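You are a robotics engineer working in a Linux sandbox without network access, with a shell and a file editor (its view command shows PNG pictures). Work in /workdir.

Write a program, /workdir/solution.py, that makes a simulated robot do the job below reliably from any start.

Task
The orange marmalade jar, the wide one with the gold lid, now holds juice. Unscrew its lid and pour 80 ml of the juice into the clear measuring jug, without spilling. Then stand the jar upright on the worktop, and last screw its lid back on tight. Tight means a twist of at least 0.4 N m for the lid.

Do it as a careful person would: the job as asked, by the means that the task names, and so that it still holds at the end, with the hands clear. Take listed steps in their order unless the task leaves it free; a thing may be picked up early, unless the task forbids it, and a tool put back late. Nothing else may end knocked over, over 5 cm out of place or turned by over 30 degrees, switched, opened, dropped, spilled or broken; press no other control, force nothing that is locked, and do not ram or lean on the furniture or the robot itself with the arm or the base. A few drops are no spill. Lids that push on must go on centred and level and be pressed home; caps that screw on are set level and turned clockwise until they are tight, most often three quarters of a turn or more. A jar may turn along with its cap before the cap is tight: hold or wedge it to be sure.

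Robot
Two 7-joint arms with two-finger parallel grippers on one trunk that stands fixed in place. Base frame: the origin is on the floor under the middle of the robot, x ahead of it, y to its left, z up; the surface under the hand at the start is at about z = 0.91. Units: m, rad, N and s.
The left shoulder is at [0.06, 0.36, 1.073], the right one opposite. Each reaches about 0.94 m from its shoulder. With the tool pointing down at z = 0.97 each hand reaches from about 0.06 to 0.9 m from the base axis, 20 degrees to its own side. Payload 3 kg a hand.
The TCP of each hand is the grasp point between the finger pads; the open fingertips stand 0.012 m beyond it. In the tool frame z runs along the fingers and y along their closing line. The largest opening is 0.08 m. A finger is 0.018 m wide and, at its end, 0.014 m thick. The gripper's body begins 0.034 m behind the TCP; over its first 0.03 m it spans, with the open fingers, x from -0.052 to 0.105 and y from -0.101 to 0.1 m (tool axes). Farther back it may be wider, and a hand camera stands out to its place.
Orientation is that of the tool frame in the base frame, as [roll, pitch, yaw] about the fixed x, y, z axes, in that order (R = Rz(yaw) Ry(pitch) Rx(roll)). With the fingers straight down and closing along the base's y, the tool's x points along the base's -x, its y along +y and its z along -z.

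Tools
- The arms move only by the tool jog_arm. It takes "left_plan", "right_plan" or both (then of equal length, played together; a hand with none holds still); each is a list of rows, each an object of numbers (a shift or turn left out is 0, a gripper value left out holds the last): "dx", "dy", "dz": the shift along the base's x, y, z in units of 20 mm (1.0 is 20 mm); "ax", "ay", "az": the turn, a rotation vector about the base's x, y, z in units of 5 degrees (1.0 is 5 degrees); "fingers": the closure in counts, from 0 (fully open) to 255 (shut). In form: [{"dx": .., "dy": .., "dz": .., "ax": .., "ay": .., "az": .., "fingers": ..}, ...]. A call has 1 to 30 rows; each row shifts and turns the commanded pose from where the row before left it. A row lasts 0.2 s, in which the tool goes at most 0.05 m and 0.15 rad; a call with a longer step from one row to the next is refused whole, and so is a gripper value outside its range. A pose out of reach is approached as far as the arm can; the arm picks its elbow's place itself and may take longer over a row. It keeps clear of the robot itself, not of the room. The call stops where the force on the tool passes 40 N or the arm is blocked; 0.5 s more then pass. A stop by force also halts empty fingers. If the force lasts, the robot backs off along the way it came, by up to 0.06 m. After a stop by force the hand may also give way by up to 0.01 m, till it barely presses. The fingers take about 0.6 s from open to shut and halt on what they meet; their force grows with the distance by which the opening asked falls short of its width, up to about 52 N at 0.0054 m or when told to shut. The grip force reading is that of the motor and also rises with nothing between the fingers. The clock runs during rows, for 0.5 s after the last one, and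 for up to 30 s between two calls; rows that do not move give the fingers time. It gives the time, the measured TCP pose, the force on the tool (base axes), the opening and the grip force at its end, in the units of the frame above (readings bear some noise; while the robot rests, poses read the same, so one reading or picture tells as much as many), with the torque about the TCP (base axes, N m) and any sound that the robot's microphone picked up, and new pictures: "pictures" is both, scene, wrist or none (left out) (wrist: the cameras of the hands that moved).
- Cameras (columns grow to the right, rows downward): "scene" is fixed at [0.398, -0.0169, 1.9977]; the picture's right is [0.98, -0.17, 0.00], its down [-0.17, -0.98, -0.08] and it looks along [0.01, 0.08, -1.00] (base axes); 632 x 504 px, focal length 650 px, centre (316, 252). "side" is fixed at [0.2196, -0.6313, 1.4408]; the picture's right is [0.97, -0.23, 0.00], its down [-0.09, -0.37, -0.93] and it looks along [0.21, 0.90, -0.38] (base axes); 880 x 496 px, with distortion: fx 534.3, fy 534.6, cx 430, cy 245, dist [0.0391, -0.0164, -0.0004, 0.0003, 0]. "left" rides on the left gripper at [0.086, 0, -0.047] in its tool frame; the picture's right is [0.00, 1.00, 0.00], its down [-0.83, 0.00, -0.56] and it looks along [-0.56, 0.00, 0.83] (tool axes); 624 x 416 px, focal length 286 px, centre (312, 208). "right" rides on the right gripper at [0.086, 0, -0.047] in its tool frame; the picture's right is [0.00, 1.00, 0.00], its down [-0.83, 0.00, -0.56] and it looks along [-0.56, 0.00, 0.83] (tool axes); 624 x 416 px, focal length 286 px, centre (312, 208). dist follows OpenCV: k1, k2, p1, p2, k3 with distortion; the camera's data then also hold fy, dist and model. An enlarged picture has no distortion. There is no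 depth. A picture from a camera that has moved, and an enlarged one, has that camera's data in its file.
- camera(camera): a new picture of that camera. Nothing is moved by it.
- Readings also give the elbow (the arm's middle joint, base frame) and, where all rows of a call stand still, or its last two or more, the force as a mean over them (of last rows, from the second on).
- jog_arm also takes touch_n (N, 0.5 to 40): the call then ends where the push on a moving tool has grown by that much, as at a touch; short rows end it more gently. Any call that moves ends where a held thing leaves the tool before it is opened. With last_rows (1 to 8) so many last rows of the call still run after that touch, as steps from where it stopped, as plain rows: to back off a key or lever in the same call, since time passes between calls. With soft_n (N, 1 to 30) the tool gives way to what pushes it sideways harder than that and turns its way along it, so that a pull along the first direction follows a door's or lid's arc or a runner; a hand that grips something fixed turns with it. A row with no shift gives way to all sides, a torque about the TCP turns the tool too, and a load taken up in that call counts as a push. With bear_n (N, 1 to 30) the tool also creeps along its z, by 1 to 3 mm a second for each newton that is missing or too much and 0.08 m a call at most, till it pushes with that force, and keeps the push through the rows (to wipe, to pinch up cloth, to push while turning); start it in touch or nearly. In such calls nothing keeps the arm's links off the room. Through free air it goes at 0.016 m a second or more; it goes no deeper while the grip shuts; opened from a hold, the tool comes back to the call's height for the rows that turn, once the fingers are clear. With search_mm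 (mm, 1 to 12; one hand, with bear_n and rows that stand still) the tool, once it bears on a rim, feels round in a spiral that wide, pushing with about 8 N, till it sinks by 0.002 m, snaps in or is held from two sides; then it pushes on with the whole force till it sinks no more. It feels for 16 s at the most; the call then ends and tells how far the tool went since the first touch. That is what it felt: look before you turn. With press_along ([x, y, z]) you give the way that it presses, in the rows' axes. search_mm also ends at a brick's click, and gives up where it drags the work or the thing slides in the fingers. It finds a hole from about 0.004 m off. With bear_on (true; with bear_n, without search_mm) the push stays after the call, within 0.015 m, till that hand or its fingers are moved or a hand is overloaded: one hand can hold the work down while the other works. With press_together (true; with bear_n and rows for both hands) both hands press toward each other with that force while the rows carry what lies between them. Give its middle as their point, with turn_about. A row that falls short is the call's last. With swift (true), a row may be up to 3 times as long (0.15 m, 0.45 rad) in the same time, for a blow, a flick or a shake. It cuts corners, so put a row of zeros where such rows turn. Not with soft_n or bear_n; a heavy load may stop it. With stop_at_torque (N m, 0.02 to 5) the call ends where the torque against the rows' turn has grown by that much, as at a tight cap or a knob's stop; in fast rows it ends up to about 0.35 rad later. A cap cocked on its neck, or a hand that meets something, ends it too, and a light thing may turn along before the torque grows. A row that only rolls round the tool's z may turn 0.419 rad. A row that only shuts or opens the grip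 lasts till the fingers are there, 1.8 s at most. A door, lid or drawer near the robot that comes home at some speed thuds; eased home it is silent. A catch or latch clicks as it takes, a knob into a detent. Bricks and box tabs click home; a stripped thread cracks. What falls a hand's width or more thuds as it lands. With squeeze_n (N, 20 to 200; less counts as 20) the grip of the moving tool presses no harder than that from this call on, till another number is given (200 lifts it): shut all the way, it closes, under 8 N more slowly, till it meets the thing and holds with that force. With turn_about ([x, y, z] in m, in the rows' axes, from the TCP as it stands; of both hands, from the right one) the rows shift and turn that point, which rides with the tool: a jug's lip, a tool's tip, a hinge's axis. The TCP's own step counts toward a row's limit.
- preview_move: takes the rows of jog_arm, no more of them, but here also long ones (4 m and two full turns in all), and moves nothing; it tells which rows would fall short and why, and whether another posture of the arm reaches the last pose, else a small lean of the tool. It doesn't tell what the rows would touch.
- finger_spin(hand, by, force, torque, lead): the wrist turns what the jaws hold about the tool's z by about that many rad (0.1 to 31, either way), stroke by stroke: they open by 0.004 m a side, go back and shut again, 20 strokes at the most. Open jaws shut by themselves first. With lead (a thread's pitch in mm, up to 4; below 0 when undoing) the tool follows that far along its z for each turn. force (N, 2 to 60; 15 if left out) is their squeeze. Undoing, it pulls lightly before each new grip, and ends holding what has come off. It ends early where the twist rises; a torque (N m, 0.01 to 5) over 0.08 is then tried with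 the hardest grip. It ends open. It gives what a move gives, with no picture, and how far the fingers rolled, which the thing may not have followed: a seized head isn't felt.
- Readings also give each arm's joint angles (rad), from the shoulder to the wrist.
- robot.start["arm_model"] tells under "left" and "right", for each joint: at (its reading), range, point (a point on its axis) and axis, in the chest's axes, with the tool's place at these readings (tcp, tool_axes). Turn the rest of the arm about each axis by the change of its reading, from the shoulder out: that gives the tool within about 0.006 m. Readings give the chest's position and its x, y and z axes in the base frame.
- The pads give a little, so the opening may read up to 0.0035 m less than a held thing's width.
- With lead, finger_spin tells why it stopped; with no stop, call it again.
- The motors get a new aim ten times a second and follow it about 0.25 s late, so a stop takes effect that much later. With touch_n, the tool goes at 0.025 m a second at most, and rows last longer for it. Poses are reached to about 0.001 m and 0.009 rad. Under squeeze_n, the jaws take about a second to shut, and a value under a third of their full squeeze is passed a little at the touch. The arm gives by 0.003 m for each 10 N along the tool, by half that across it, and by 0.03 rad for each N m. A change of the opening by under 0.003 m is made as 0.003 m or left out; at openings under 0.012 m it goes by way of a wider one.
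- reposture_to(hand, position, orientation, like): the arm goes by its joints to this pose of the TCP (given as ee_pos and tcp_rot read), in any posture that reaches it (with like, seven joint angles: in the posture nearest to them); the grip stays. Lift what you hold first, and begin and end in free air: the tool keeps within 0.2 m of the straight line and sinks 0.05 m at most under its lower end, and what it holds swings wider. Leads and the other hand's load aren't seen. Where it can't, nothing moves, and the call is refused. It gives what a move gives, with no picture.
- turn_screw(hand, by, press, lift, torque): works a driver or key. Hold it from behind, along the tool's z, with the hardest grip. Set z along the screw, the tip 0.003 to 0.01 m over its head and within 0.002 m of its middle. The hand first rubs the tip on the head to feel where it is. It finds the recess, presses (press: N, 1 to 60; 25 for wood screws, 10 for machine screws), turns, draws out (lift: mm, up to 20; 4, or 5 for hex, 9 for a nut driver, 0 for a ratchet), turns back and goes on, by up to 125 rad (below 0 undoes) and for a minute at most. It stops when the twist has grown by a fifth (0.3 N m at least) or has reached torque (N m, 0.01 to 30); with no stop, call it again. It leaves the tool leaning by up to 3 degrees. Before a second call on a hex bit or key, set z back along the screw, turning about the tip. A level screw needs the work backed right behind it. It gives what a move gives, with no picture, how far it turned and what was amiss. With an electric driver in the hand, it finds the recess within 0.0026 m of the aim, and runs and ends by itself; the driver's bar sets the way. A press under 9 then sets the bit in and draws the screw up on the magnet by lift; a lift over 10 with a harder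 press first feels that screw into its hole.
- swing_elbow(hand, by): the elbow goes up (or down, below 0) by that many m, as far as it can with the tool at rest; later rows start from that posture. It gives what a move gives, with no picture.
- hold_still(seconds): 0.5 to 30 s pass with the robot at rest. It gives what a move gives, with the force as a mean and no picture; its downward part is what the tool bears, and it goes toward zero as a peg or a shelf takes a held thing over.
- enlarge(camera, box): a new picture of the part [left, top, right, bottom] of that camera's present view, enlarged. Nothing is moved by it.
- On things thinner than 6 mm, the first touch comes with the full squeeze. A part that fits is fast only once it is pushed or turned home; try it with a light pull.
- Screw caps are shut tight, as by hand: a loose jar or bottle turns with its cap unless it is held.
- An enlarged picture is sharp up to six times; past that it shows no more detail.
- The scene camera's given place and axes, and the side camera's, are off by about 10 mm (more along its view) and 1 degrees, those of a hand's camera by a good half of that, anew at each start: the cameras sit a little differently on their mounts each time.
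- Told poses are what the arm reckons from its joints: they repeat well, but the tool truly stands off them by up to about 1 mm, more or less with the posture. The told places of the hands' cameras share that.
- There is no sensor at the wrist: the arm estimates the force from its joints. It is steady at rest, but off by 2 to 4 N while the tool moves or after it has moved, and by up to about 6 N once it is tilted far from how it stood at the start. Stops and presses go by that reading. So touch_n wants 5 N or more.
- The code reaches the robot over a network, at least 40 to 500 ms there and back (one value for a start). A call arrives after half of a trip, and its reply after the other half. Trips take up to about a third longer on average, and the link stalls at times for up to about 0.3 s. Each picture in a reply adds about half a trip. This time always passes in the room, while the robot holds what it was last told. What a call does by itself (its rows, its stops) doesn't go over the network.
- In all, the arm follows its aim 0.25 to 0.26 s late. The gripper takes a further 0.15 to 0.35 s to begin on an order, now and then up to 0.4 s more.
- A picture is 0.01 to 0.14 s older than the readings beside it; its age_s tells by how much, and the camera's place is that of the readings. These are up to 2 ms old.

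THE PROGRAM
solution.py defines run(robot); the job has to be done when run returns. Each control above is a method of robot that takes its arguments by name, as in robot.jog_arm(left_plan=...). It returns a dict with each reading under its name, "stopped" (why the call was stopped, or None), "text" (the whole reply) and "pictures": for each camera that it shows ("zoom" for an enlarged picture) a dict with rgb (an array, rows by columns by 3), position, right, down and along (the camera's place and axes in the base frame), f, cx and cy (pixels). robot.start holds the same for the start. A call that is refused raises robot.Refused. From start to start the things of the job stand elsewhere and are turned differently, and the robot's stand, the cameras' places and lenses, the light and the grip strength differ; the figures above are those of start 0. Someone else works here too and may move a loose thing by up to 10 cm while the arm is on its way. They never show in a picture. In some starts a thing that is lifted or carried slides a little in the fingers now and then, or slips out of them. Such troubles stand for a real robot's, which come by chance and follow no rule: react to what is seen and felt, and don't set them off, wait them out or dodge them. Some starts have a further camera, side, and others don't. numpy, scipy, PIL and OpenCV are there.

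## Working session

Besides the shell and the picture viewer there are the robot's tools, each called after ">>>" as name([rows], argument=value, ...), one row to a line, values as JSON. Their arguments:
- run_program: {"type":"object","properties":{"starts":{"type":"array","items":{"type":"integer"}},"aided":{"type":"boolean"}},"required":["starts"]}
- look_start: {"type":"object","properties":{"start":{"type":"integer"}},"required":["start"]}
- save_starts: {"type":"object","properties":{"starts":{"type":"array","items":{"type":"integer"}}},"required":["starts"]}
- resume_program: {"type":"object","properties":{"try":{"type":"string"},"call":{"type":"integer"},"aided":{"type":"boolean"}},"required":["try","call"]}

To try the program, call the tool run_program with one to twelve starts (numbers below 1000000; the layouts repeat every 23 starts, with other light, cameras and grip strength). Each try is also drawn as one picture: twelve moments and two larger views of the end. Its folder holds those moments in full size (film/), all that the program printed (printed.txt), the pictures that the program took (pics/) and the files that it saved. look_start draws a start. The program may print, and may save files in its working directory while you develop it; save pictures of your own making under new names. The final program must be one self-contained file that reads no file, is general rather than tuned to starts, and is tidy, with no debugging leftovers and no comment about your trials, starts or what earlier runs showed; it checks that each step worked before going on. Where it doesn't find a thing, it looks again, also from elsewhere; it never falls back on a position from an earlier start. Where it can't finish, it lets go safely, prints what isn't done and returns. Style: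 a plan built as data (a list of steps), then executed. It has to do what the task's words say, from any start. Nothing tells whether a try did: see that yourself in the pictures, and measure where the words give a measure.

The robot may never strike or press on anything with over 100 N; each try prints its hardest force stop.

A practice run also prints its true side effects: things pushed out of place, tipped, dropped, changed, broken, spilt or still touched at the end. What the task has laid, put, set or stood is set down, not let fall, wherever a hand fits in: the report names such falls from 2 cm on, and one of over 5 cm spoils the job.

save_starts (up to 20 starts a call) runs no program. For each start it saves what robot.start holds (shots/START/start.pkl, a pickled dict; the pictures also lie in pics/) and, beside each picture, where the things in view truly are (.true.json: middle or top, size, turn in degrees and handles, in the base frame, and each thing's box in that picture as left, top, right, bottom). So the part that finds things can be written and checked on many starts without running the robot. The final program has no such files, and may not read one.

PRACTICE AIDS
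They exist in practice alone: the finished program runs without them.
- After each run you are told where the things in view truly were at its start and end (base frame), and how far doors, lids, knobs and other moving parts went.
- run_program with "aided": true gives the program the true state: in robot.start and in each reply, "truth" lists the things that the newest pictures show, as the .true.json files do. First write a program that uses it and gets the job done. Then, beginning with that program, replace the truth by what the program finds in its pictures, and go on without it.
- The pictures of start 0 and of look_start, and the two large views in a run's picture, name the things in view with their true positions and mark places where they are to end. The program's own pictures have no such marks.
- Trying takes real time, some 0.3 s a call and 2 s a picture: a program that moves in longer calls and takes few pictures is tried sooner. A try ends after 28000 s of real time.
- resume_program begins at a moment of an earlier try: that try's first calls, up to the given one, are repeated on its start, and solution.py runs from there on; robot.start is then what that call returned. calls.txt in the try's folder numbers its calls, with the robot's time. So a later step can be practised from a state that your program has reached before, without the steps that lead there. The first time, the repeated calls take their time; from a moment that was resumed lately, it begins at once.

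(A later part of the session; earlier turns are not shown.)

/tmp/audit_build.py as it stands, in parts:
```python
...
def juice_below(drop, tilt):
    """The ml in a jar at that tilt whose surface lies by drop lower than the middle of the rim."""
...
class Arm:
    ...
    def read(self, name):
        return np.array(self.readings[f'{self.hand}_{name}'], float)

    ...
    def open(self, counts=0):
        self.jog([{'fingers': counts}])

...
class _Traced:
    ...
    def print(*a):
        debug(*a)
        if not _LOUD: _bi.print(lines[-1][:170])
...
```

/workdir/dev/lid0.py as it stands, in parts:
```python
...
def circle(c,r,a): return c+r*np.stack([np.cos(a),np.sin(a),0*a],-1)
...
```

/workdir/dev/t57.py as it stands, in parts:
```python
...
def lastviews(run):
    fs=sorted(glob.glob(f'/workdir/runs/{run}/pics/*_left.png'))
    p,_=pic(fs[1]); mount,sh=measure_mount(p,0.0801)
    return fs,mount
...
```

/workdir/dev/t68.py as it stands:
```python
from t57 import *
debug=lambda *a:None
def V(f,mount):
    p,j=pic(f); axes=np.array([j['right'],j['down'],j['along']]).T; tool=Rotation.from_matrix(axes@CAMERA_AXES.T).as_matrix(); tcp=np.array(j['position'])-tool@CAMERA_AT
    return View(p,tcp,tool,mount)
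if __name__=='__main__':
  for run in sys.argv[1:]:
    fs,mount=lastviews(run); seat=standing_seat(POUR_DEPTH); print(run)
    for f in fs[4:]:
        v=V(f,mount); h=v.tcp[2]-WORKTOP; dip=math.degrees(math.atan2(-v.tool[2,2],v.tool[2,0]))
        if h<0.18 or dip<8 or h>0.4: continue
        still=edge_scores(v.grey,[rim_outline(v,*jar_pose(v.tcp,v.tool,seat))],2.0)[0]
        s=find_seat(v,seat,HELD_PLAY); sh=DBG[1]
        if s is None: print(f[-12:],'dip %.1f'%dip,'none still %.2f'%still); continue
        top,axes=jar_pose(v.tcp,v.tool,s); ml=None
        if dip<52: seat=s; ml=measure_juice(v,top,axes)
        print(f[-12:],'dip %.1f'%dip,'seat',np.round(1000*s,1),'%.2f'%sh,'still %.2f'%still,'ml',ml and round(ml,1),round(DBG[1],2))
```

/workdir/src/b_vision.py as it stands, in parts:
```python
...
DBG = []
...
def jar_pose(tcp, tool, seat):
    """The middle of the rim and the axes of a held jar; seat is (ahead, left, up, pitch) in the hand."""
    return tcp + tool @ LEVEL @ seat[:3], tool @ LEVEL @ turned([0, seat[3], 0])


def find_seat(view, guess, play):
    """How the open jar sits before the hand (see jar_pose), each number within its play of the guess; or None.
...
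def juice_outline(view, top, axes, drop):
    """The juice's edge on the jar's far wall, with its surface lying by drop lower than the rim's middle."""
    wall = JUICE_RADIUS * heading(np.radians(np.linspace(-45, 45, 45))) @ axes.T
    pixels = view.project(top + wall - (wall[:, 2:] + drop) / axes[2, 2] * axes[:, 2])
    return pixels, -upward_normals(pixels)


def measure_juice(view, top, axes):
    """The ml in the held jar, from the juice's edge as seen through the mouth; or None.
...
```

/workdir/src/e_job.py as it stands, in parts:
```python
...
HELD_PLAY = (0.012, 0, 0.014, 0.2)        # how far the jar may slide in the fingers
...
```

>>> run_program(starts=[236,237,238,239,240,241,242,243,244,245,246,247])

```text
start 236: the program ran to its end; ended at 405 s after 201 calls; force stops 0; side effects: none; picture: runs/054_start236/film.png
truly, at the start (base frame, m): orange marmalade jar middle [0.419, 0.163, 0.961], turned 139.0 degrees; measuring jug middle [0.343, 0.385, 0.982], turned -77.0 degrees; main worktop top [0.69, 0.236, 0.91], turned 90.0 degrees; lid middle [0.565, -0.105, 1.004], turned 110.0 degrees; lid middle [0.419, 0.163, 1.009], turned 139.0 degrees; spice jar middle [0.565, -0.105, 0.96], turned 110.0 degrees; blender rotor middle [0.643, 0.004, 0.942], turned to 0.0 degrees (shut 0.0, open 360.0); blender plug middle [0.58, 0.297, 0.978], turned 0.0 degrees; salt shaker middle [0.65, -0.175, 0.954], turned 90.0 degrees
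truly, at the end (base frame, m): orange marmalade jar middle [0.419, 0.059, 0.961], turned 138.0 degrees; measuring jug middle [0.343, 0.385, 0.982], turned -77.0 degrees; main worktop top [0.69, 0.236, 0.91], turned 90.0 degrees; lid middle [0.419, 0.059, 1.009], turned -133.0 degrees; lid middle [0.565, -0.105, 1.004], turned 110.0 degrees; spice jar middle [0.565, -0.105, 0.96], turned 110.0 degrees; blender rotor middle [0.643, 0.004, 0.942], turned to 0.0 degrees (shut 0.0, open 360.0); blender plug middle [0.58, 0.297, 0.978], turned 0.0 degrees; salt shaker middle [0.65, -0.175, 0.954], turned 90.0 degrees; front right burner knob middle [0.567, -0.465, 0.926], turned to 230.0 degrees (shut 0.0, open 245.0); back right burner knob middle [0.567, -0.565, 0.926], turned to 0.0 degrees (shut 0.0, open 245.0)
truly, parts that move: blender rotor turns from 0 (shut) to 360 (open) degrees: 0 at the start, 0 to 0 on the way, 0 at the end; dial turns from 0 (shut) to 355 (open) degrees: 0 at the start, 0 to 0 on the way, 0 at the end; front right burner knob turns from 0 (shut) to 245 (open) degrees: 230 at the start, 230 to 230 on the way, 230 at the end; back right burner knob turns from 0 (shut) to 245 (open) degrees: 0 at the start, 0 to 0 on the way, 0 at the end
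Done: 83 ml poured, and the jar is shut.

start 237: the program ran to its end; ended at 407 s after 190 calls; force stops 0; side effects: none; picture: runs/054_start237/film.png
truly, at the start (base frame, m): orange marmalade jar middle [0.658, -0.111, 0.961], turned 74.0 degrees; measuring jug middle [0.41, 0.117, 0.982], turned -140.0 degrees; main worktop top [0.79, 0.086, 0.91], turned 90.0 degrees; lid middle [0.665, -0.215, 1.004], turned 110.0 degrees; lid middle [0.658, -0.111, 1.009], turned 74.0 degrees
truly, at the end (base frame, m): orange marmalade jar middle [0.511, -0.12, 0.961], turned 72.0 degrees; measuring jug middle [0.41, 0.117, 0.982], turned -140.0 degrees; main worktop top [0.79, 0.086, 0.91], turned 90.0 degrees; lid middle [0.511, -0.12, 1.009], turned 161.0 degrees; lid middle [0.665, -0.215, 1.004], turned 110.0 degrees; spice jar middle [0.665, -0.215, 0.96], turned 110.0 degrees; blender rotor middle [0.743, -0.146, 0.942], turned to 0.0 degrees (shut 0.0, open 360.0); blender plug middle [0.68, 0.147, 0.978], turned 0.0 degrees; salt shaker middle [0.75, -0.285, 0.954], turned 90.0 degrees
truly, parts that move: blender rotor turns from 0 (shut) to 360 (open) degrees: 0 at the start, 0 to 0 on the way, 0 at the end; blender button slides from 0 (shut) to 3 (open) mm: -0 at the start, -0 to -0 on the way, -0 at the end
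Done: 78 ml poured, and the jar is shut.

start 238: the program ran to its end; ended at 433 s after 206 calls; force stops 0; side effects: none; picture: runs/054_start238/film.png
truly, at the start (base frame, m): orange marmalade jar middle [0.55, -0.035, 0.961], turned 154.0 degrees; measuring jug middle [0.315, 0.3, 0.982], turned -39.0 degrees; main worktop top [0.69, 0.136, 0.91], turned 90.0 degrees; blender plug middle [0.58, 0.197, 0.978], turned 0.0 degrees; lid middle [0.55, -0.035, 1.009], turned 154.0 degrees; lid middle [0.565, -0.284, 1.004], turned 110.0 degrees; spice jar middle [0.565, -0.284, 0.96], turned 110.0 degrees
truly, at the end (base frame, m): orange marmalade jar middle [0.478, -0.025, 0.961], turned 153.0 degrees; measuring jug middle [0.315, 0.3, 0.982], turned -39.0 degrees; main worktop top [0.69, 0.136, 0.91], turned 90.0 degrees; lid middle [0.478, -0.025, 1.009], turned 160.0 degrees; blender rotor middle [0.643, -0.096, 0.942], turned to 0.0 degrees (shut 0.0, open 360.0); blender plug middle [0.58, 0.197, 0.978], turned 0.0 degrees; lid middle [0.565, -0.284, 1.004], turned 110.0 degrees; spice jar middle [0.565, -0.284, 0.96], turned 110.0 degrees; front right burner knob middle [0.567, -0.565, 0.926], turned to 230.0 degrees (shut 0.0, open 245.0); salt shaker middle [0.65, -0.354, 0.954], turned 90.0 degrees
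truly, parts that move: blender rotor turns from 0 (shut) to 360 (open) degrees: 0 at the start, 0 to 0 on the way, 0 at the end; blender button slides from 0 (shut) to 3 (open) mm: -0 at the start, -0 to -0 on the way, -0 at the end; dial turns from 0 (shut) to 355 (open) degrees: 0 at the start, 0 to 0 on the way, 0 at the end; front right burner knob turns from 0 (shut) to 245 (open) degrees: 230 at the start, 230 to 230 on the way, 230 at the end
Done: 84 ml poured, and the jar is shut.

start 239: the program ran to its end; ended at 404 s after 174 calls; force stops 0; side effects: none; picture: runs/054_start239/film.png
truly, at the start (base frame, m): orange marmalade jar middle [0.349, -0.02, 0.961], turned 155.0 degrees; measuring jug middle [0.388, 0.538, 0.982], turned 64.0 degrees; main worktop top [0.69, 0.186, 0.91], turned 90.0 degrees; lid middle [0.349, -0.02, 1.009], turned 155.0 degrees; blender plug middle [0.58, 0.247, 0.978], turned 0.0 degrees; lid middle [0.565, -0.119, 1.004], turned 110.0 degrees
truly, at the end (base frame, m): orange marmalade jar middle [0.349, -0.021, 0.961], turned 161.0 degrees; measuring jug middle [0.388, 0.538, 0.982], turned 64.0 degrees; main worktop top [0.69, 0.186, 0.91], turned 90.0 degrees; lid middle [0.349, -0.021, 1.009], turned -117.0 degrees; lid middle [0.565, -0.119, 1.004], turned 110.0 degrees; spice jar middle [0.565, -0.119, 0.96], turned 110.0 degrees; blender rotor middle [0.643, -0.046, 0.942], turned to 0.0 degrees (shut 0.0, open 360.0); blender plug middle [0.58, 0.247, 0.978], turned 0.0 degrees; front right burner knob middle [0.567, -0.515, 0.926], turned to 230.0 degrees (shut 0.0, open 245.0); back right burner knob middle [0.567, -0.615, 0.926], turned to 0.0 degrees (shut 0.0, open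 245.0); salt shaker middle [0.65, -0.189, 0.954], turned 90.0 degrees
truly, parts that move: front right burner knob turns from 0 (shut) to 245 (open) degrees: 230 at the start, 230 to 230 on the way, 230 at the end; blender rotor turns from 0 (shut) to 360 (open) degrees: 0 at the start, 0 to 0 on the way, 0 at the end; dial turns from 0 (shut) to 355 (open) degrees: 0 at the start, 0 to 0 on the way, 0 at the end; back right burner knob turns from 0 (shut) to 245 (open) degrees: 0 at the start, 0 to 0 on the way, 0 at the end
Done: 78 ml poured, and the jar is shut.

start 240: the program ran to its end; ended at 379 s after 201 calls; force stops 0; side effects: none; picture: runs/054_start240/film.png
truly, at the start (base frame, m): orange marmalade jar middle [0.419, -0.161, 0.961], turned -67.0 degrees; measuring jug middle [0.402, 0.183, 0.982], turned 54.0 degrees; main worktop top [0.69, 0.186, 0.91], turned 90.0 degrees; lid middle [0.419, -0.161, 1.009], turned -67.0 degrees; blender plug middle [0.58, 0.247, 0.978], turned 0.0 degrees; lid middle [0.674, -0.28, 1.004], turned 110.0 degrees
truly, at the end (base frame, m): orange marmalade jar middle [0.358, -0.149, 0.961], turned -75.0 degrees; measuring jug middle [0.402, 0.183, 0.982], turned 54.0 degrees; main worktop top [0.69, 0.186, 0.91], turned 90.0 degrees; lid middle [0.358, -0.149, 1.01], turned 27.0 degrees; blender rotor middle [0.643, -0.046, 0.942], turned to 0.0 degrees (shut 0.0, open 360.0); front right burner knob middle [0.567, -0.515, 0.926], turned to 230.0 degrees (shut 0.0, open 245.0); lid middle [0.674, -0.28, 1.004], turned 110.0 degrees; back right burner knob middle [0.567, -0.615, 0.926], turned to 0.0 degrees (shut 0.0, open 245.0); spice jar middle [0.674, -0.28, 0.96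], turned 110.0 degrees
truly, parts that move: blender rotor turns from 0 (shut) to 360 (open) degrees: 0 at the start, 0 to 0 on the way, 0 at the end; front right burner knob turns from 0 (shut) to 245 (open) degrees: 230 at the start, 230 to 230 on the way, 230 at the end; back right burner knob turns from 0 (shut) to 245 (open) degrees: 0 at the start, 0 to 0 on the way, 0 at the end
Done: 79 ml poured, and the jar is shut.

start 241: the program ran to its end; ended at 392 s after 191 calls; force stops 0; side effects: none; picture: runs/054_start241/film.png
truly, at the start (base frame, m): orange marmalade jar middle [0.275, -0.057, 0.961], turned -105.0 degrees; measuring jug middle [0.323, 0.103, 0.982], turned -21.0 degrees; main worktop top [0.69, 0.186, 0.91], turned 90.0 degrees; blender plug middle [0.58, 0.247, 0.978], turned 0.0 degrees; lid middle [0.565, -0.223, 1.004], turned 110.0 degrees; lid middle [0.275, -0.057, 1.009], turned -105.0 degrees; spice jar middle [0.565, -0.223, 0.96], turned 110.0 degrees; blender rotor middle [0.643, -0.046, 0.942], turned to 0.0 degrees (shut 0.0, open 360.0)
truly, at the end (base frame, m): orange marmalade jar middle [0.301, -0.121, 0.961], turned -105.0 degrees; measuring jug middle [0.323, 0.103, 0.982], turned -21.0 degrees; main worktop top [0.69, 0.186, 0.91], turned 90.0 degrees; lid middle [0.301, -0.121, 1.009], turned -19.0 degrees; lid middle [0.565, -0.223, 1.004], turned 110.0 degrees; spice jar middle [0.565, -0.223, 0.96], turned 110.0 degrees; front right burner knob middle [0.567, -0.515, 0.926], turned to 230.0 degrees (shut 0.0, open 245.0); back right burner knob middle [0.567, -0.615, 0.926], turned to 0.0 degrees (shut 0.0, open 245.0)
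truly, parts that move: blender rotor turns from 0 (shut) to 360 (open) degrees: 0 at the start, 0 to 0 on the way, 0 at the end; front right burner knob turns from 0 (shut) to 245 (open) degrees: 230 at the start, 230 to 230 on the way, 230 at the end; back right burner knob turns from 0 (shut) to 245 (open) degrees: 0 at the start, 0 to 0 on the way, 0 at the end
Done: 80 ml poured, and the jar is shut.

start 242: the program ran to its end; ended at 434 s after 191 calls; force stops 0; side effects: none; picture: runs/054_start242/film.png
truly, at the start (base frame, m): orange marmalade jar middle [0.427, -0.165, 0.961], turned 28.0 degrees; measuring jug middle [0.365, 0.248, 0.982], turned 28.0 degrees; main worktop top [0.74, 0.136, 0.91], turned 90.0 degrees; lid middle [0.427, -0.165, 1.009], turned 28.0 degrees; lid middle [0.615, -0.384, 1.004], turned 110.0 degrees; blender plug middle [0.63, 0.197, 0.978], turned 0.0 degrees
truly, at the end (base frame, m): orange marmalade jar middle [0.391, -0.123, 0.961], turned 26.0 degrees; measuring jug middle [0.365, 0.248, 0.982], turned 28.0 degrees; main worktop top [0.74, 0.136, 0.91], turned 90.0 degrees; lid middle [0.391, -0.123, 1.01], turned 118.0 degrees; lid middle [0.615, -0.384, 1.004], turned 110.0 degrees; blender rotor middle [0.693, -0.096, 0.942], turned to 0.0 degrees (shut 0.0, open 360.0); spice jar middle [0.615, -0.384, 0.96], turned 110.0 degrees; front right burner knob middle [0.617, -0.565, 0.926], turned to 230.0 degrees (shut 0.0, open 245.0)
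truly, parts that move: blender rotor turns from 0 (shut) to 360 (open) degrees: 0 at the start, 0 to 0 on the way, 0 at the end; front right burner knob turns from 0 (shut) to 245 (open) degrees: 230 at the start, 230 to 230 on the way, 230 at the end
Done: 79 ml poured, and the jar is shut.

start 243: the program ran to its end; ended at 421 s after 215 calls; force stops 0; side effects: none; picture: runs/054_start243/film.png
truly, at the start (base frame, m): orange marmalade jar middle [0.274, -0.198, 0.961], turned 119.0 degrees; measuring jug middle [0.36, 0.351, 0.982], turned 85.0 degrees; main worktop top [0.69, 0.186, 0.91], turned 90.0 degrees; blender plug middle [0.58, 0.247, 0.978], turned 0.0 degrees; lid middle [0.274, -0.198, 1.009], turned 119.0 degrees; lid middle [0.663, -0.28, 1.004], turned 110.0 degrees
truly, at the end (base frame, m): orange marmalade jar middle [0.331, -0.144, 0.961], turned 122.0 degrees; measuring jug middle [0.36, 0.351, 0.982], turned 85.0 degrees; main worktop top [0.69, 0.186, 0.91], turned 90.0 degrees; lid middle [0.331, -0.144, 1.01], turned 125.0 degrees; front right burner knob middle [0.567, -0.515, 0.926], turned to 230.0 degrees (shut 0.0, open 245.0); blender rotor middle [0.643, -0.046, 0.942], turned to 0.0 degrees (shut 0.0, open 360.0); back right burner knob middle [0.567, -0.615, 0.926], turned to 0.0 degrees (shut 0.0, open 245.0); lid middle [0.663, -0.28, 1.004], turned 110.0 degrees
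truly, parts that move: blender rotor turns from 0 (shut) to 360 (open) degrees: 0 at the start, 0 to 0 on the way, 0 at the end; front right burner knob turns from 0 (shut) to 245 (open) degrees: 230 at the start, 230 to 230 on the way, 230 at the end; back right burner knob turns from 0 (shut) to 245 (open) degrees: 0 at the start, 0 to 0 on the way, 0 at the end; dial turns from 0 (shut) to 355 (open) degrees: 0 at the start, 0 to 0 on the way, 0 at the end
Could not make room round the jar: the right hand did not get to [ 0.3   -0.12   1.038] (stopped in row 1 (right hand): the held thing left the tool; the commanded pose is now the measured one).
Done: 80 ml poured, and the jar is shut.

start 244: the program ran to its end; ended at 332 s after 166 calls; force stops 0; side effects: none; picture: runs/054_start244/film.png
truly, at the start (base frame, m): orange marmalade jar middle [0.39, -0.144, 0.961], turned -5.0 degrees; measuring jug middle [0.513, 0.113, 0.982], turned 25.0 degrees; main worktop top [0.79, -0.014, 0.91], turned 90.0 degrees; lid middle [0.665, -0.312, 1.004], turned 110.0 degrees; lid middle [0.39, -0.144, 1.009], turned -5.0 degrees; spice jar middle [0.665, -0.312, 0.96], turned 110.0 degrees
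truly, at the end (base frame, m): orange marmalade jar middle [0.39, -0.14, 0.961], turned -5.0 degrees; measuring jug middle [0.513, 0.113, 0.982], turned 25.0 degrees; main worktop top [0.79, -0.014, 0.91], turned 90.0 degrees; lid middle [0.39, -0.14, 1.009], turned 4.0 degrees; lid middle [0.665, -0.312, 1.004], turned 110.0 degrees; spice jar middle [0.665, -0.312, 0.96], turned 110.0 degrees; blender plug middle [0.68, 0.047, 0.978], turned 0.0 degrees
truly, parts that move: blender rotor turns from 0 (shut) to 360 (open) degrees: 0 at the start, 0 to 0 on the way, 0 at the end; dial turns from 0 (shut) to 355 (open) degrees: 0 at the start, 0 to 0 on the way, 0 at the end
Done: 79 ml poured, and the jar is shut.

start 245: the program ran to its end; ended at 367 s after 182 calls; force stops 0; side effects: none; picture: runs/054_start245/film.png
truly, at the start (base frame, m): orange marmalade jar middle [0.484, 0.02, 0.961], turned -49.0 degrees; measuring jug middle [0.331, 0.339, 0.982], turned 60.0 degrees; main worktop top [0.69, 0.186, 0.91], turned 90.0 degrees; lid middle [0.484, 0.02, 1.009], turned -49.0 degrees; lid middle [0.481, -0.28, 1.004], turned 110.0 degrees; blender plug middle [0.58, 0.247, 0.978], turned 0.0 degrees
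truly, at the end (base frame, m): orange marmalade jar middle [0.484, 0.02, 0.961], turned -49.0 degrees; measuring jug middle [0.331, 0.339, 0.982], turned 60.0 degrees; main worktop top [0.69, 0.186, 0.91], turned 90.0 degrees; lid middle [0.484, 0.02, 1.009], turned -33.0 degrees; blender rotor middle [0.643, -0.046, 0.942], turned to 0.0 degrees (shut 0.0, open 360.0); blender plug middle [0.58, 0.247, 0.978], turned 0.0 degrees; lid middle [0.481, -0.28, 1.004], turned 110.0 degrees; spice jar middle [0.481, -0.28, 0.96], turned 110.0 degrees; salt shaker middle [0.566, -0.35, 0.954], turned 90.0 degrees; front right burner knob middle [0.567, -0.515, 0.926], turned to 230.0 degrees (shut 0.0, open 245.0)
truly, parts that move: front right burner knob turns from 0 (shut) to 245 (open) degrees: 230 at the start, 230 to 230 on the way, 230 at the end; blender rotor turns from 0 (shut) to 360 (open) degrees: 0 at the start, 0 to 0 on the way, 0 at the end; blender button slides from 0 (shut) to 3 (open) mm: -0 at the start, -0 to -0 on the way, -0 at the end; dial turns from 0 (shut) to 355 (open) degrees: 0 at the start, 0 to 0 on the way, 0 at the end
Done: 82 ml poured, and the jar is shut.

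start 246: the program ran to its end; ended at 354 s after 179 calls; force stops 0; side effects: none; picture: runs/054_start246/film.png
truly, at the start (base frame, m): orange marmalade jar middle [0.384, -0.036, 0.961], turned 2.0 degrees; measuring jug middle [0.49, 0.178, 0.982], turned 180.0 degrees; main worktop top [0.74, 0.186, 0.91], turned 90.0 degrees; lid middle [0.384, -0.036, 1.009], turned 2.0 degrees; lid middle [0.615, -0.218, 1.004], turned 110.0 degrees; blender plug middle [0.63, 0.247, 0.978], turned 0.0 degrees; spice jar middle [0.615, -0.218, 0.96], turned 110.0 degrees
truly, at the end (base frame, m): orange marmalade jar middle [0.384, -0.037, 0.961], turned 7.0 degrees; measuring jug middle [0.49, 0.178, 0.982], turned -180.0 degrees; main worktop top [0.74, 0.186, 0.91], turned 90.0 degrees; lid middle [0.384, -0.037, 1.009], turned 105.0 degrees; lid middle [0.615, -0.218, 1.004], turned 110.0 degrees; spice jar middle [0.615, -0.218, 0.96], turned 110.0 degrees; blender rotor middle [0.693, -0.046, 0.942], turned to 0.0 degrees (shut 0.0, open 360.0); blender plug middle [0.63, 0.247, 0.978], turned 0.0 degrees; front right burner knob middle [0.617, -0.515, 0.926], turned to 230.0 degrees (shut 0.0, open 245.0)
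truly, parts that move: front right burner knob turns from 0 (shut) to 245 (open) degrees: 230 at the start, 230 to 230 on the way, 230 at the end; blender rotor turns from 0 (shut) to 360 (open) degrees: 0 at the start, 0 to 0 on the way, 0 at the end
Done: 83 ml poured, and the jar is shut.

start 247: the program ran to its end; ended at 383 s after 201 calls; force stops 0; side effects: none; picture: runs/054_start247/film.png
truly, at the start (base frame, m): orange marmalade jar middle [0.494, 0.095, 0.961], turned -141.0 degrees; measuring jug middle [0.351, 0.343, 0.982], turned -67.0 degrees; main worktop top [0.69, 0.186, 0.91], turned 90.0 degrees; lid middle [0.565, -0.161, 1.004], turned 110.0 degrees; lid middle [0.494, 0.095, 1.009], turned -142.0 degrees; spice jar middle [0.565, -0.161, 0.96], turned 110.0 degrees; blender rotor middle [0.643, -0.046, 0.942], turned to 0.0 degrees (shut 0.0, open 360.0); blender plug middle [0.58, 0.247, 0.978], turned 0.0 degrees; salt shaker middle [0.65, -0.231, 0.954], turned 90.0 degrees
truly, at the end (base frame, m): orange marmalade jar middle [0.452, 0.061, 0.961], turned -141.0 degrees; measuring jug middle [0.351, 0.343, 0.982], turned -67.0 degrees; main worktop top [0.69, 0.186, 0.91], turned 90.0 degrees; lid middle [0.452, 0.061, 1.009], turned -51.0 degrees; blender plug middle [0.58, 0.247, 0.978], turned 0.0 degrees; lid middle [0.565, -0.161, 1.004], turned 110.0 degrees; spice jar middle [0.565, -0.161, 0.96], turned 110.0 degrees; blender rotor middle [0.643, -0.046, 0.942], turned to 0.0 degrees (shut 0.0, open 360.0); front right burner knob middle [0.567, -0.515, 0.926], turned to 230.0 degrees (shut 0.0, open 245.0); salt shaker middle [0.65, -0.231, 0.954], turned 90.0 degrees
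truly, parts that move: blender rotor turns from 0 (shut) to 360 (open) degrees: 0 at the start, 0 to 0 on the way, 0 at the end; dial turns from 0 (shut) to 355 (open) degrees: 0 at the start, 0 to 0 on the way, 0 at the end; front right burner knob turns from 0 (shut) to 245 (open) degrees: 230 at the start, 230 to 230 on the way, 230 at the end
Done: 85 ml poured, and the jar is shut.
```

```bash
cd /workdir; md5sum solution.py dev/final_v4.py; ls runs | tail -13 | tr '\n' ' '; echo; for r in runs/054_*; do echo -n "$r: "; tail -1 $r/calls.txt; done; cd dev; python3 t68.py 054_start247 054_start238 054_start236 054_start246
```

```text
c8d9cb52a0c5c117bc595787163428d1  solution.py
c8d9cb52a0c5c117bc595787163428d1  dev/final_v4.py
053_start225 054_start236 054_start237 054_start238 054_start239 054_start240 054_start241 054_start242 054_start243 054_start244 054_start245 054_start246 054_start247 
runs/054_start236: 201 405.0 s jog_arm
runs/054_start237: 190 406.4 s jog_arm
runs/054_start238: 206 432.8 s jog_arm
runs/054_start239: 174 403.6 s jog_arm
runs/054_start240: 201 378.5 s jog_arm
runs/054_start241: 191 391.5 s jog_arm
runs/054_start242: 191 433.4 s jog_arm
runs/054_start243: 215 421.2 s jog_arm
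runs/054_start244: 166 331.5 s jog_arm
runs/054_start245: 182 367.1 s jog_arm
runs/054_start246: 179 353.4 s jog_arm
runs/054_start247: 201 383.1 s jog_arm
054_start247
115_left.png dip 14.6 seat [  5.    0.7  45.8 -11.4] 0.75 still 0.14 ml 130.7 0.93
117_left.png dip 49.2 seat [ 5.4  1.3 46.2  5.1] 0.80 still 0.18 ml 121.6 0.62
121_left.png dip 39.4 seat [ 5.4  1.4 46.2  7.8] 0.79 still 0.24 ml 130.2 0.6
123_left.png dip 61.2 seat [ 6.2  1.7 43.7 33. ] 0.66 still 0.17 ml None 0.66
132_left.png dip 39.5 seat [ 5.3  1.4 46.3  7.2] 0.78 still 0.24 ml None 0.47
135_left.png dip 45.5 seat [ 5.4  1.4 46.3  8.2] 0.78 still 0.23 ml None 0.49
139_left.png dip 51.5 seat [ 5.3  1.4 46.3  8. ] 0.78 still 0.24 ml None 0.47
142_left.png dip 57.9 seat [ 5.4  1.4 46.2  5.7] 0.77 still 0.24 ml None 0.77
144_left.png dip 69.2 seat [ 5.4  1.4 46.3  5.4] 0.73 still 0.19 ml None 0.73
153_left.png dip 39.8 seat [ 5.3  1.4 46.3  6.1] 0.81 still 0.25 ml 45.7 0.67
054_start238
109_left.png dip 13.4 seat [ 11.6  -0.5  37.6 110.6] 0.68 still 0.03 ml 144.0 1.0
112_left.png dip 48.1 seat [ 5.9 -0.6 39.2 19.2] 0.73 still 0.14 ml None 0.31
115_left.png dip 34.3 seat [ 5.3  0.  40.1 29.4] 0.76 still 0.18 ml 140.2 1.0
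118_left.png dip 58.1 none still 0.09
126_left.png dip 34.4 seat [ 5.3  0.  40.  24.5] 0.75 still 0.20 ml 94.0 1.0
129_left.png dip 65.9 seat [ 5.3 -0.1 39.7 14.8] 0.65 still 0.12 ml None 0.65
137_left.png dip 35.0 seat [ 5.3 -0.  40.  21.5] 0.74 still 0.20 ml 65.3 1.0
140_left.png dip 71.0 seat [ 5.3 -0.  39.9 19.4] 0.70 still 0.16 ml None 0.7
148_left.png dip 34.9 seat [ 5.3  0.  40.1 24.8] 0.76 still 0.20 ml 65.0 1.0
150_left.png dip 70.9 seat [ 5.2 -0.  39.9 20.7] 0.68 still 0.16 ml None 0.68
159_left.png dip 35.0 seat [ 5.3  0.  40.  22.4] 0.74 still 0.20 ml 56.1 1.0
054_start236
116_left.png dip 13.7 seat [ 5.6  0.1 45.8 21. ] 0.86 still 0.21 ml 150.8 1.0
118_left.png dip 48.9 seat [ 5.6  0.1 45.8 18.8] 0.86 still 0.23 ml None 0.4
122_left.png dip 34.1 seat [ 5.8 -0.  45.6 17.7] 0.90 still 0.24 ml 148.4 1.0
124_left.png dip 57.9 seat [ 5.9  0.  45.6 12.8] 0.71 still 0.18 ml None 0.71
133_left.png dip 34.2 seat [ 5.7  0.  45.7 16.2] 0.88 still 0.24 ml 94.6 1.0
135_left.png dip 66.2 seat [ 5.8  0.1 45.6 12.1] 0.78 still 0.16 ml None 0.78
144_left.png dip 34.3 seat [ 5.7  0.  45.7 16.1] 0.88 still 0.24 ml 72.5 0.98
146_left.png dip 70.5 seat [ 5.8  0.1 45.7 14.2] 0.81 still 0.18 ml None 0.81
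154_left.png dip 34.6 seat [ 5.7  0.  45.7 15.4] 0.87 still 0.23 ml 65.0 0.96
054_start246
096_left.png dip 14.7 seat [ 6.1 -0.3 46.1 10.2] 0.86 still 0.16 ml 156.6 0.93
099_left.png dip 49.4 seat [ 6.3 -0.3 45.9  7.5] 0.91 still 0.29 ml None 0.44
102_left.png dip 33.3 seat [ 6.1 -0.3 46.1 10.6] 0.95 still 0.29 ml 155.3 0.98
105_left.png dip 57.1 seat [ 5.5 -0.5 46.5 32.8] 0.74 still 0.23 ml None 0.74
113_left.png dip 33.2 seat [ 6.2 -0.3 46.1  8.5] 0.92 still 0.29 ml 103.2 1.0
116_left.png dip 65.2 seat [ 6.1 -0.3 46.  15.7] 0.72 still 0.20 ml None 0.72
124_left.png dip 33.3 seat [ 6.2 -0.3 46.1  8.5] 0.92 still 0.29 ml 71.6 0.91
```

```bash
cd /workdir; python3 - <<'E'
import cv2,glob,numpy as np
ims=[]
for r in sorted(glob.glob('runs/054_*')):
    im=cv2.imread(sorted(glob.glob(r+'/film/*.png'))[-1]); im=cv2.resize(im,(474,378)); cv2.putText(im,r[-3:],(6,24),0,.8,(0,0,255),2); ims.append(im)
cv2.imwrite('/tmp/m.png',np.vstack([np.hstack(ims[k:k+4]) for k in(0,4,8)]))
E
```

```text
(no output)
```

View /tmp/m.png

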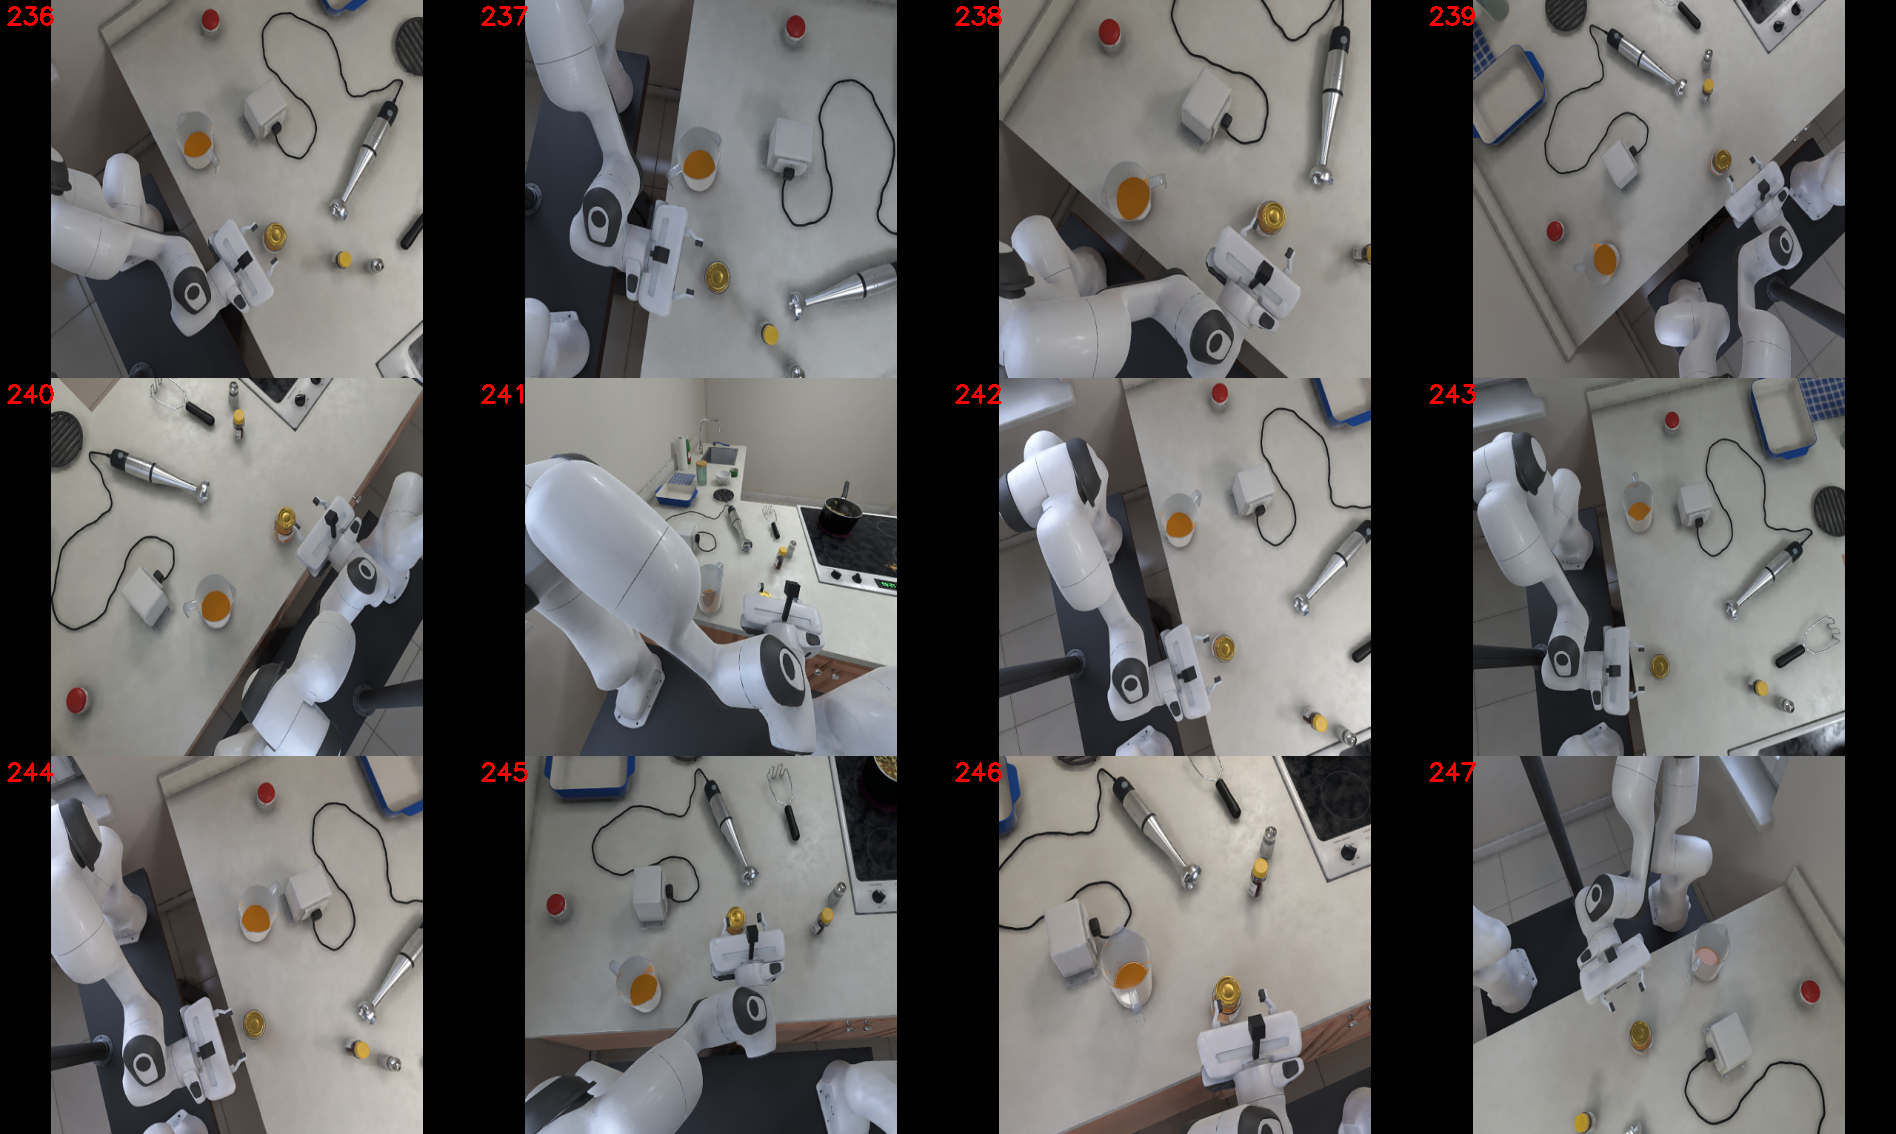

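```bash
cd /workdir/dev; cat > t75.py <<'E'
from t68 import *
ims=[]; run='054_start247'
fs,mount=lastviews(run); seat=np.array([5.3,1.4,46.3,7])/1000
for n in (115,121,132,139,142,153):
    v=V(f'/workdir/runs/{run}/pics/{n}_left.png',mount); s=find_seat(v,seat,HELD_PLAY); top,axes=jar_pose(v.tcp,v.tool,s)
    im=v.rgb.astype(np.uint8).copy(); ml=measure_juice(v,top,axes); print(n,ml,DBG,juice_below(DBG[0],math.acos(axes[2,2])))
    for q in juice_outline(v,top,axes,DBG[0])[0][::3]: cv2.circle(im,(int(round(q[0])),int(round(q[1]))),1,(0,255,0),-1)
    ims.append(im[130:,100:524])
cv2.imwrite('/tmp/m.png',cv2.resize(np.vstack([np.hstack(ims[:3]),np.hstack(ims[3:])])[:,:,::-1],None,fx=1.35,fy=1.35))
E
python3 t75.py
```

```text
115 133.18759675471676 [np.float64(0.062013941798069835), np.float64(0.6222222222222222), np.float64(87.8119484059498)] 133.18759675471676
121 130.2079013093161 [np.float64(0.04990862391686284), np.float64(0.5777777777777777), np.float64(122.40418735545086)] 130.2079013093161
132 None [np.float64(0.06053712717076412), np.float64(0.4666666666666667), np.float64(96.12294323586968)] 78.42223158743228
139 None [np.float64(0.05056241446226516), np.float64(0.4444444444444444), np.float64(117.68450926036633)] 76.82880225487352
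142 82.48555833567035 [np.float64(0.04360568171431367), np.float64(0.6444444444444445), np.float64(140.28158714364116)] 82.48555833567035
153 45.85164774349842 [np.float64(0.06832731529315192), np.float64(0.7111111111111111), np.float64(78.91902854257097)] 45.85164774349842
```

View /tmp/m.png

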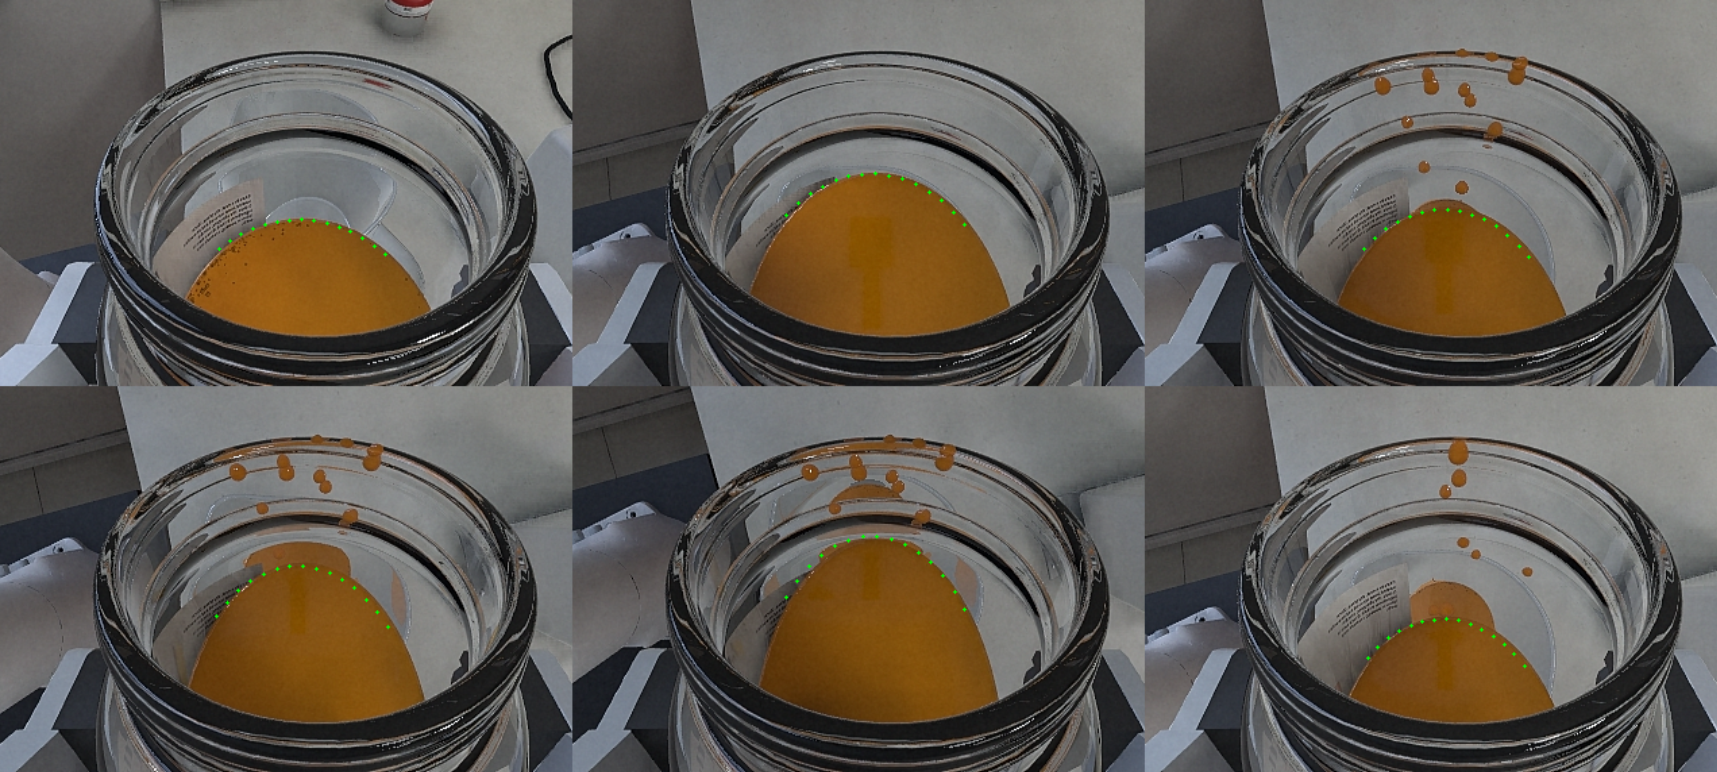

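```bash
cd /workdir/dev; cat > t76.py <<'E'
import re,glob,numpy as np
A=[]
for f in sorted(glob.glob('/workdir/runs/0*/log.txt')):
    run=f.split('/')[-2]
    if int(run[:3])<38: continue
    L=open(f).read().split('\n'); prev=None; aimed=None; seat=None; pseat=None; k=0
    for l in L:
        if m:=re.search(r'\] seat \[(.*?)\]',l): seat=np.array(m.group(1).split(),float)
        if m:=re.search(r'aimed (\S+) (\S+)',l): aimed=float(m.group(1)),float(m.group(2))
        if m:=re.search(r'POURED (\S+)',l):
            p=float(m.group(1))
            if prev is not None and aimed: 
                k+=1; slid=np.linalg.norm(seat[:3]-pseat[:3])>0.6 or abs(seat[3]-pseat[3])>15
                A.append((run,k,80-prev,p-prev,aimed[1]-aimed[0],slid,steady)); steady=abs(seat[3]-pseat[3])<15
            else: steady=False
            prev=p; pseat=seat; aimed=None
big=[a for a in A if a[6] and 12<a[2]<40 and not a[5]]
e=np.array([a[3]-a[2] for a in big]); print('full pours',len(e),'end error mean %.1f sd %.1f'%(e.mean(),e.std()),np.percentile(e,[0,5,25,50,75,95,100]).round(1))
d=np.array([a[4] for a in big]); print('slope vs arm error',np.polyfit(d,e,1).round(2),'resid',(e-np.polyval(np.polyfit(d,e,1),d)).std().round(2),'arm sd',d.std().round(2))
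print('small pours (missing, poured, arm error, slid, steady)')
for a in sorted((a for a in A if a[2]<=12),key=lambda a:a[2]): print(a[0],'%.1f %.1f %+.2f'%a[2:5],int(a[5]),int(a[6]))
E
python3 t76.py
```

```text
full pours 69 end error mean -0.7 sd 2.4 [-5.6 -4.5 -2.3 -0.7  1.1  3.   5.4]
slope vs arm error [ 2.34 -0.59] resid 2.19 arm sd 0.47
small pours (missing, poured, arm error, slid, steady)
046_start100 2.6 0.9 +0.19 0 1
042_start79 2.8 4.4 -0.23 0 1
043_start88 3.5 7.0 +0.21 0 1
038_start42 3.5 -0.5 -0.03 1 1
047_start112 3.5 1.2 -0.28 0 0
038_start42 3.6 0.1 +0.26 0 1
041_start67 3.7 5.8 +0.15 0 1
040_start14 3.7 2.9 -0.11 0 1
047_start115 3.7 2.0 -0.22 0 1
038_start1056 3.9 2.4 -0.15 0 1
038_start42 4.0 1.2 -1.82 0 0
046_start98 4.2 7.9 +0.15 0 1
043_start88 4.3 0.8 -0.07 0 1
046_start104 4.4 6.6 -0.12 0 1
046_start105 4.5 5.5 +0.34 0 1
043_start86 4.7 4.5 -0.13 0 0
039_start58 4.8 4.9 +0.06 0 1
041_start61 4.9 3.1 +0.01 0 1
041_start62 5.0 7.0 -0.21 0 1
047_start113 5.6 9.6 +0.22 1 1
041_start61 6.5 -0.2 -0.04 0 1
041_start61 6.6 1.7 -0.01 0 1
047_start111 7.1 5.0 +0.13 0 0
041_start61 7.2 -1.0 +0.05 1 0
041_start61 8.2 1.7 -0.25 0 0
042_start78 8.4 -0.8 +0.00 1 1
042_start78 9.3 7.0 +0.21 0 0
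047_start114 10.4 8.8 +0.02 0 1
046_start107 10.4 13.7 +0.21 0 1
046_start102 11.6 16.8 +0.25 0 1
```

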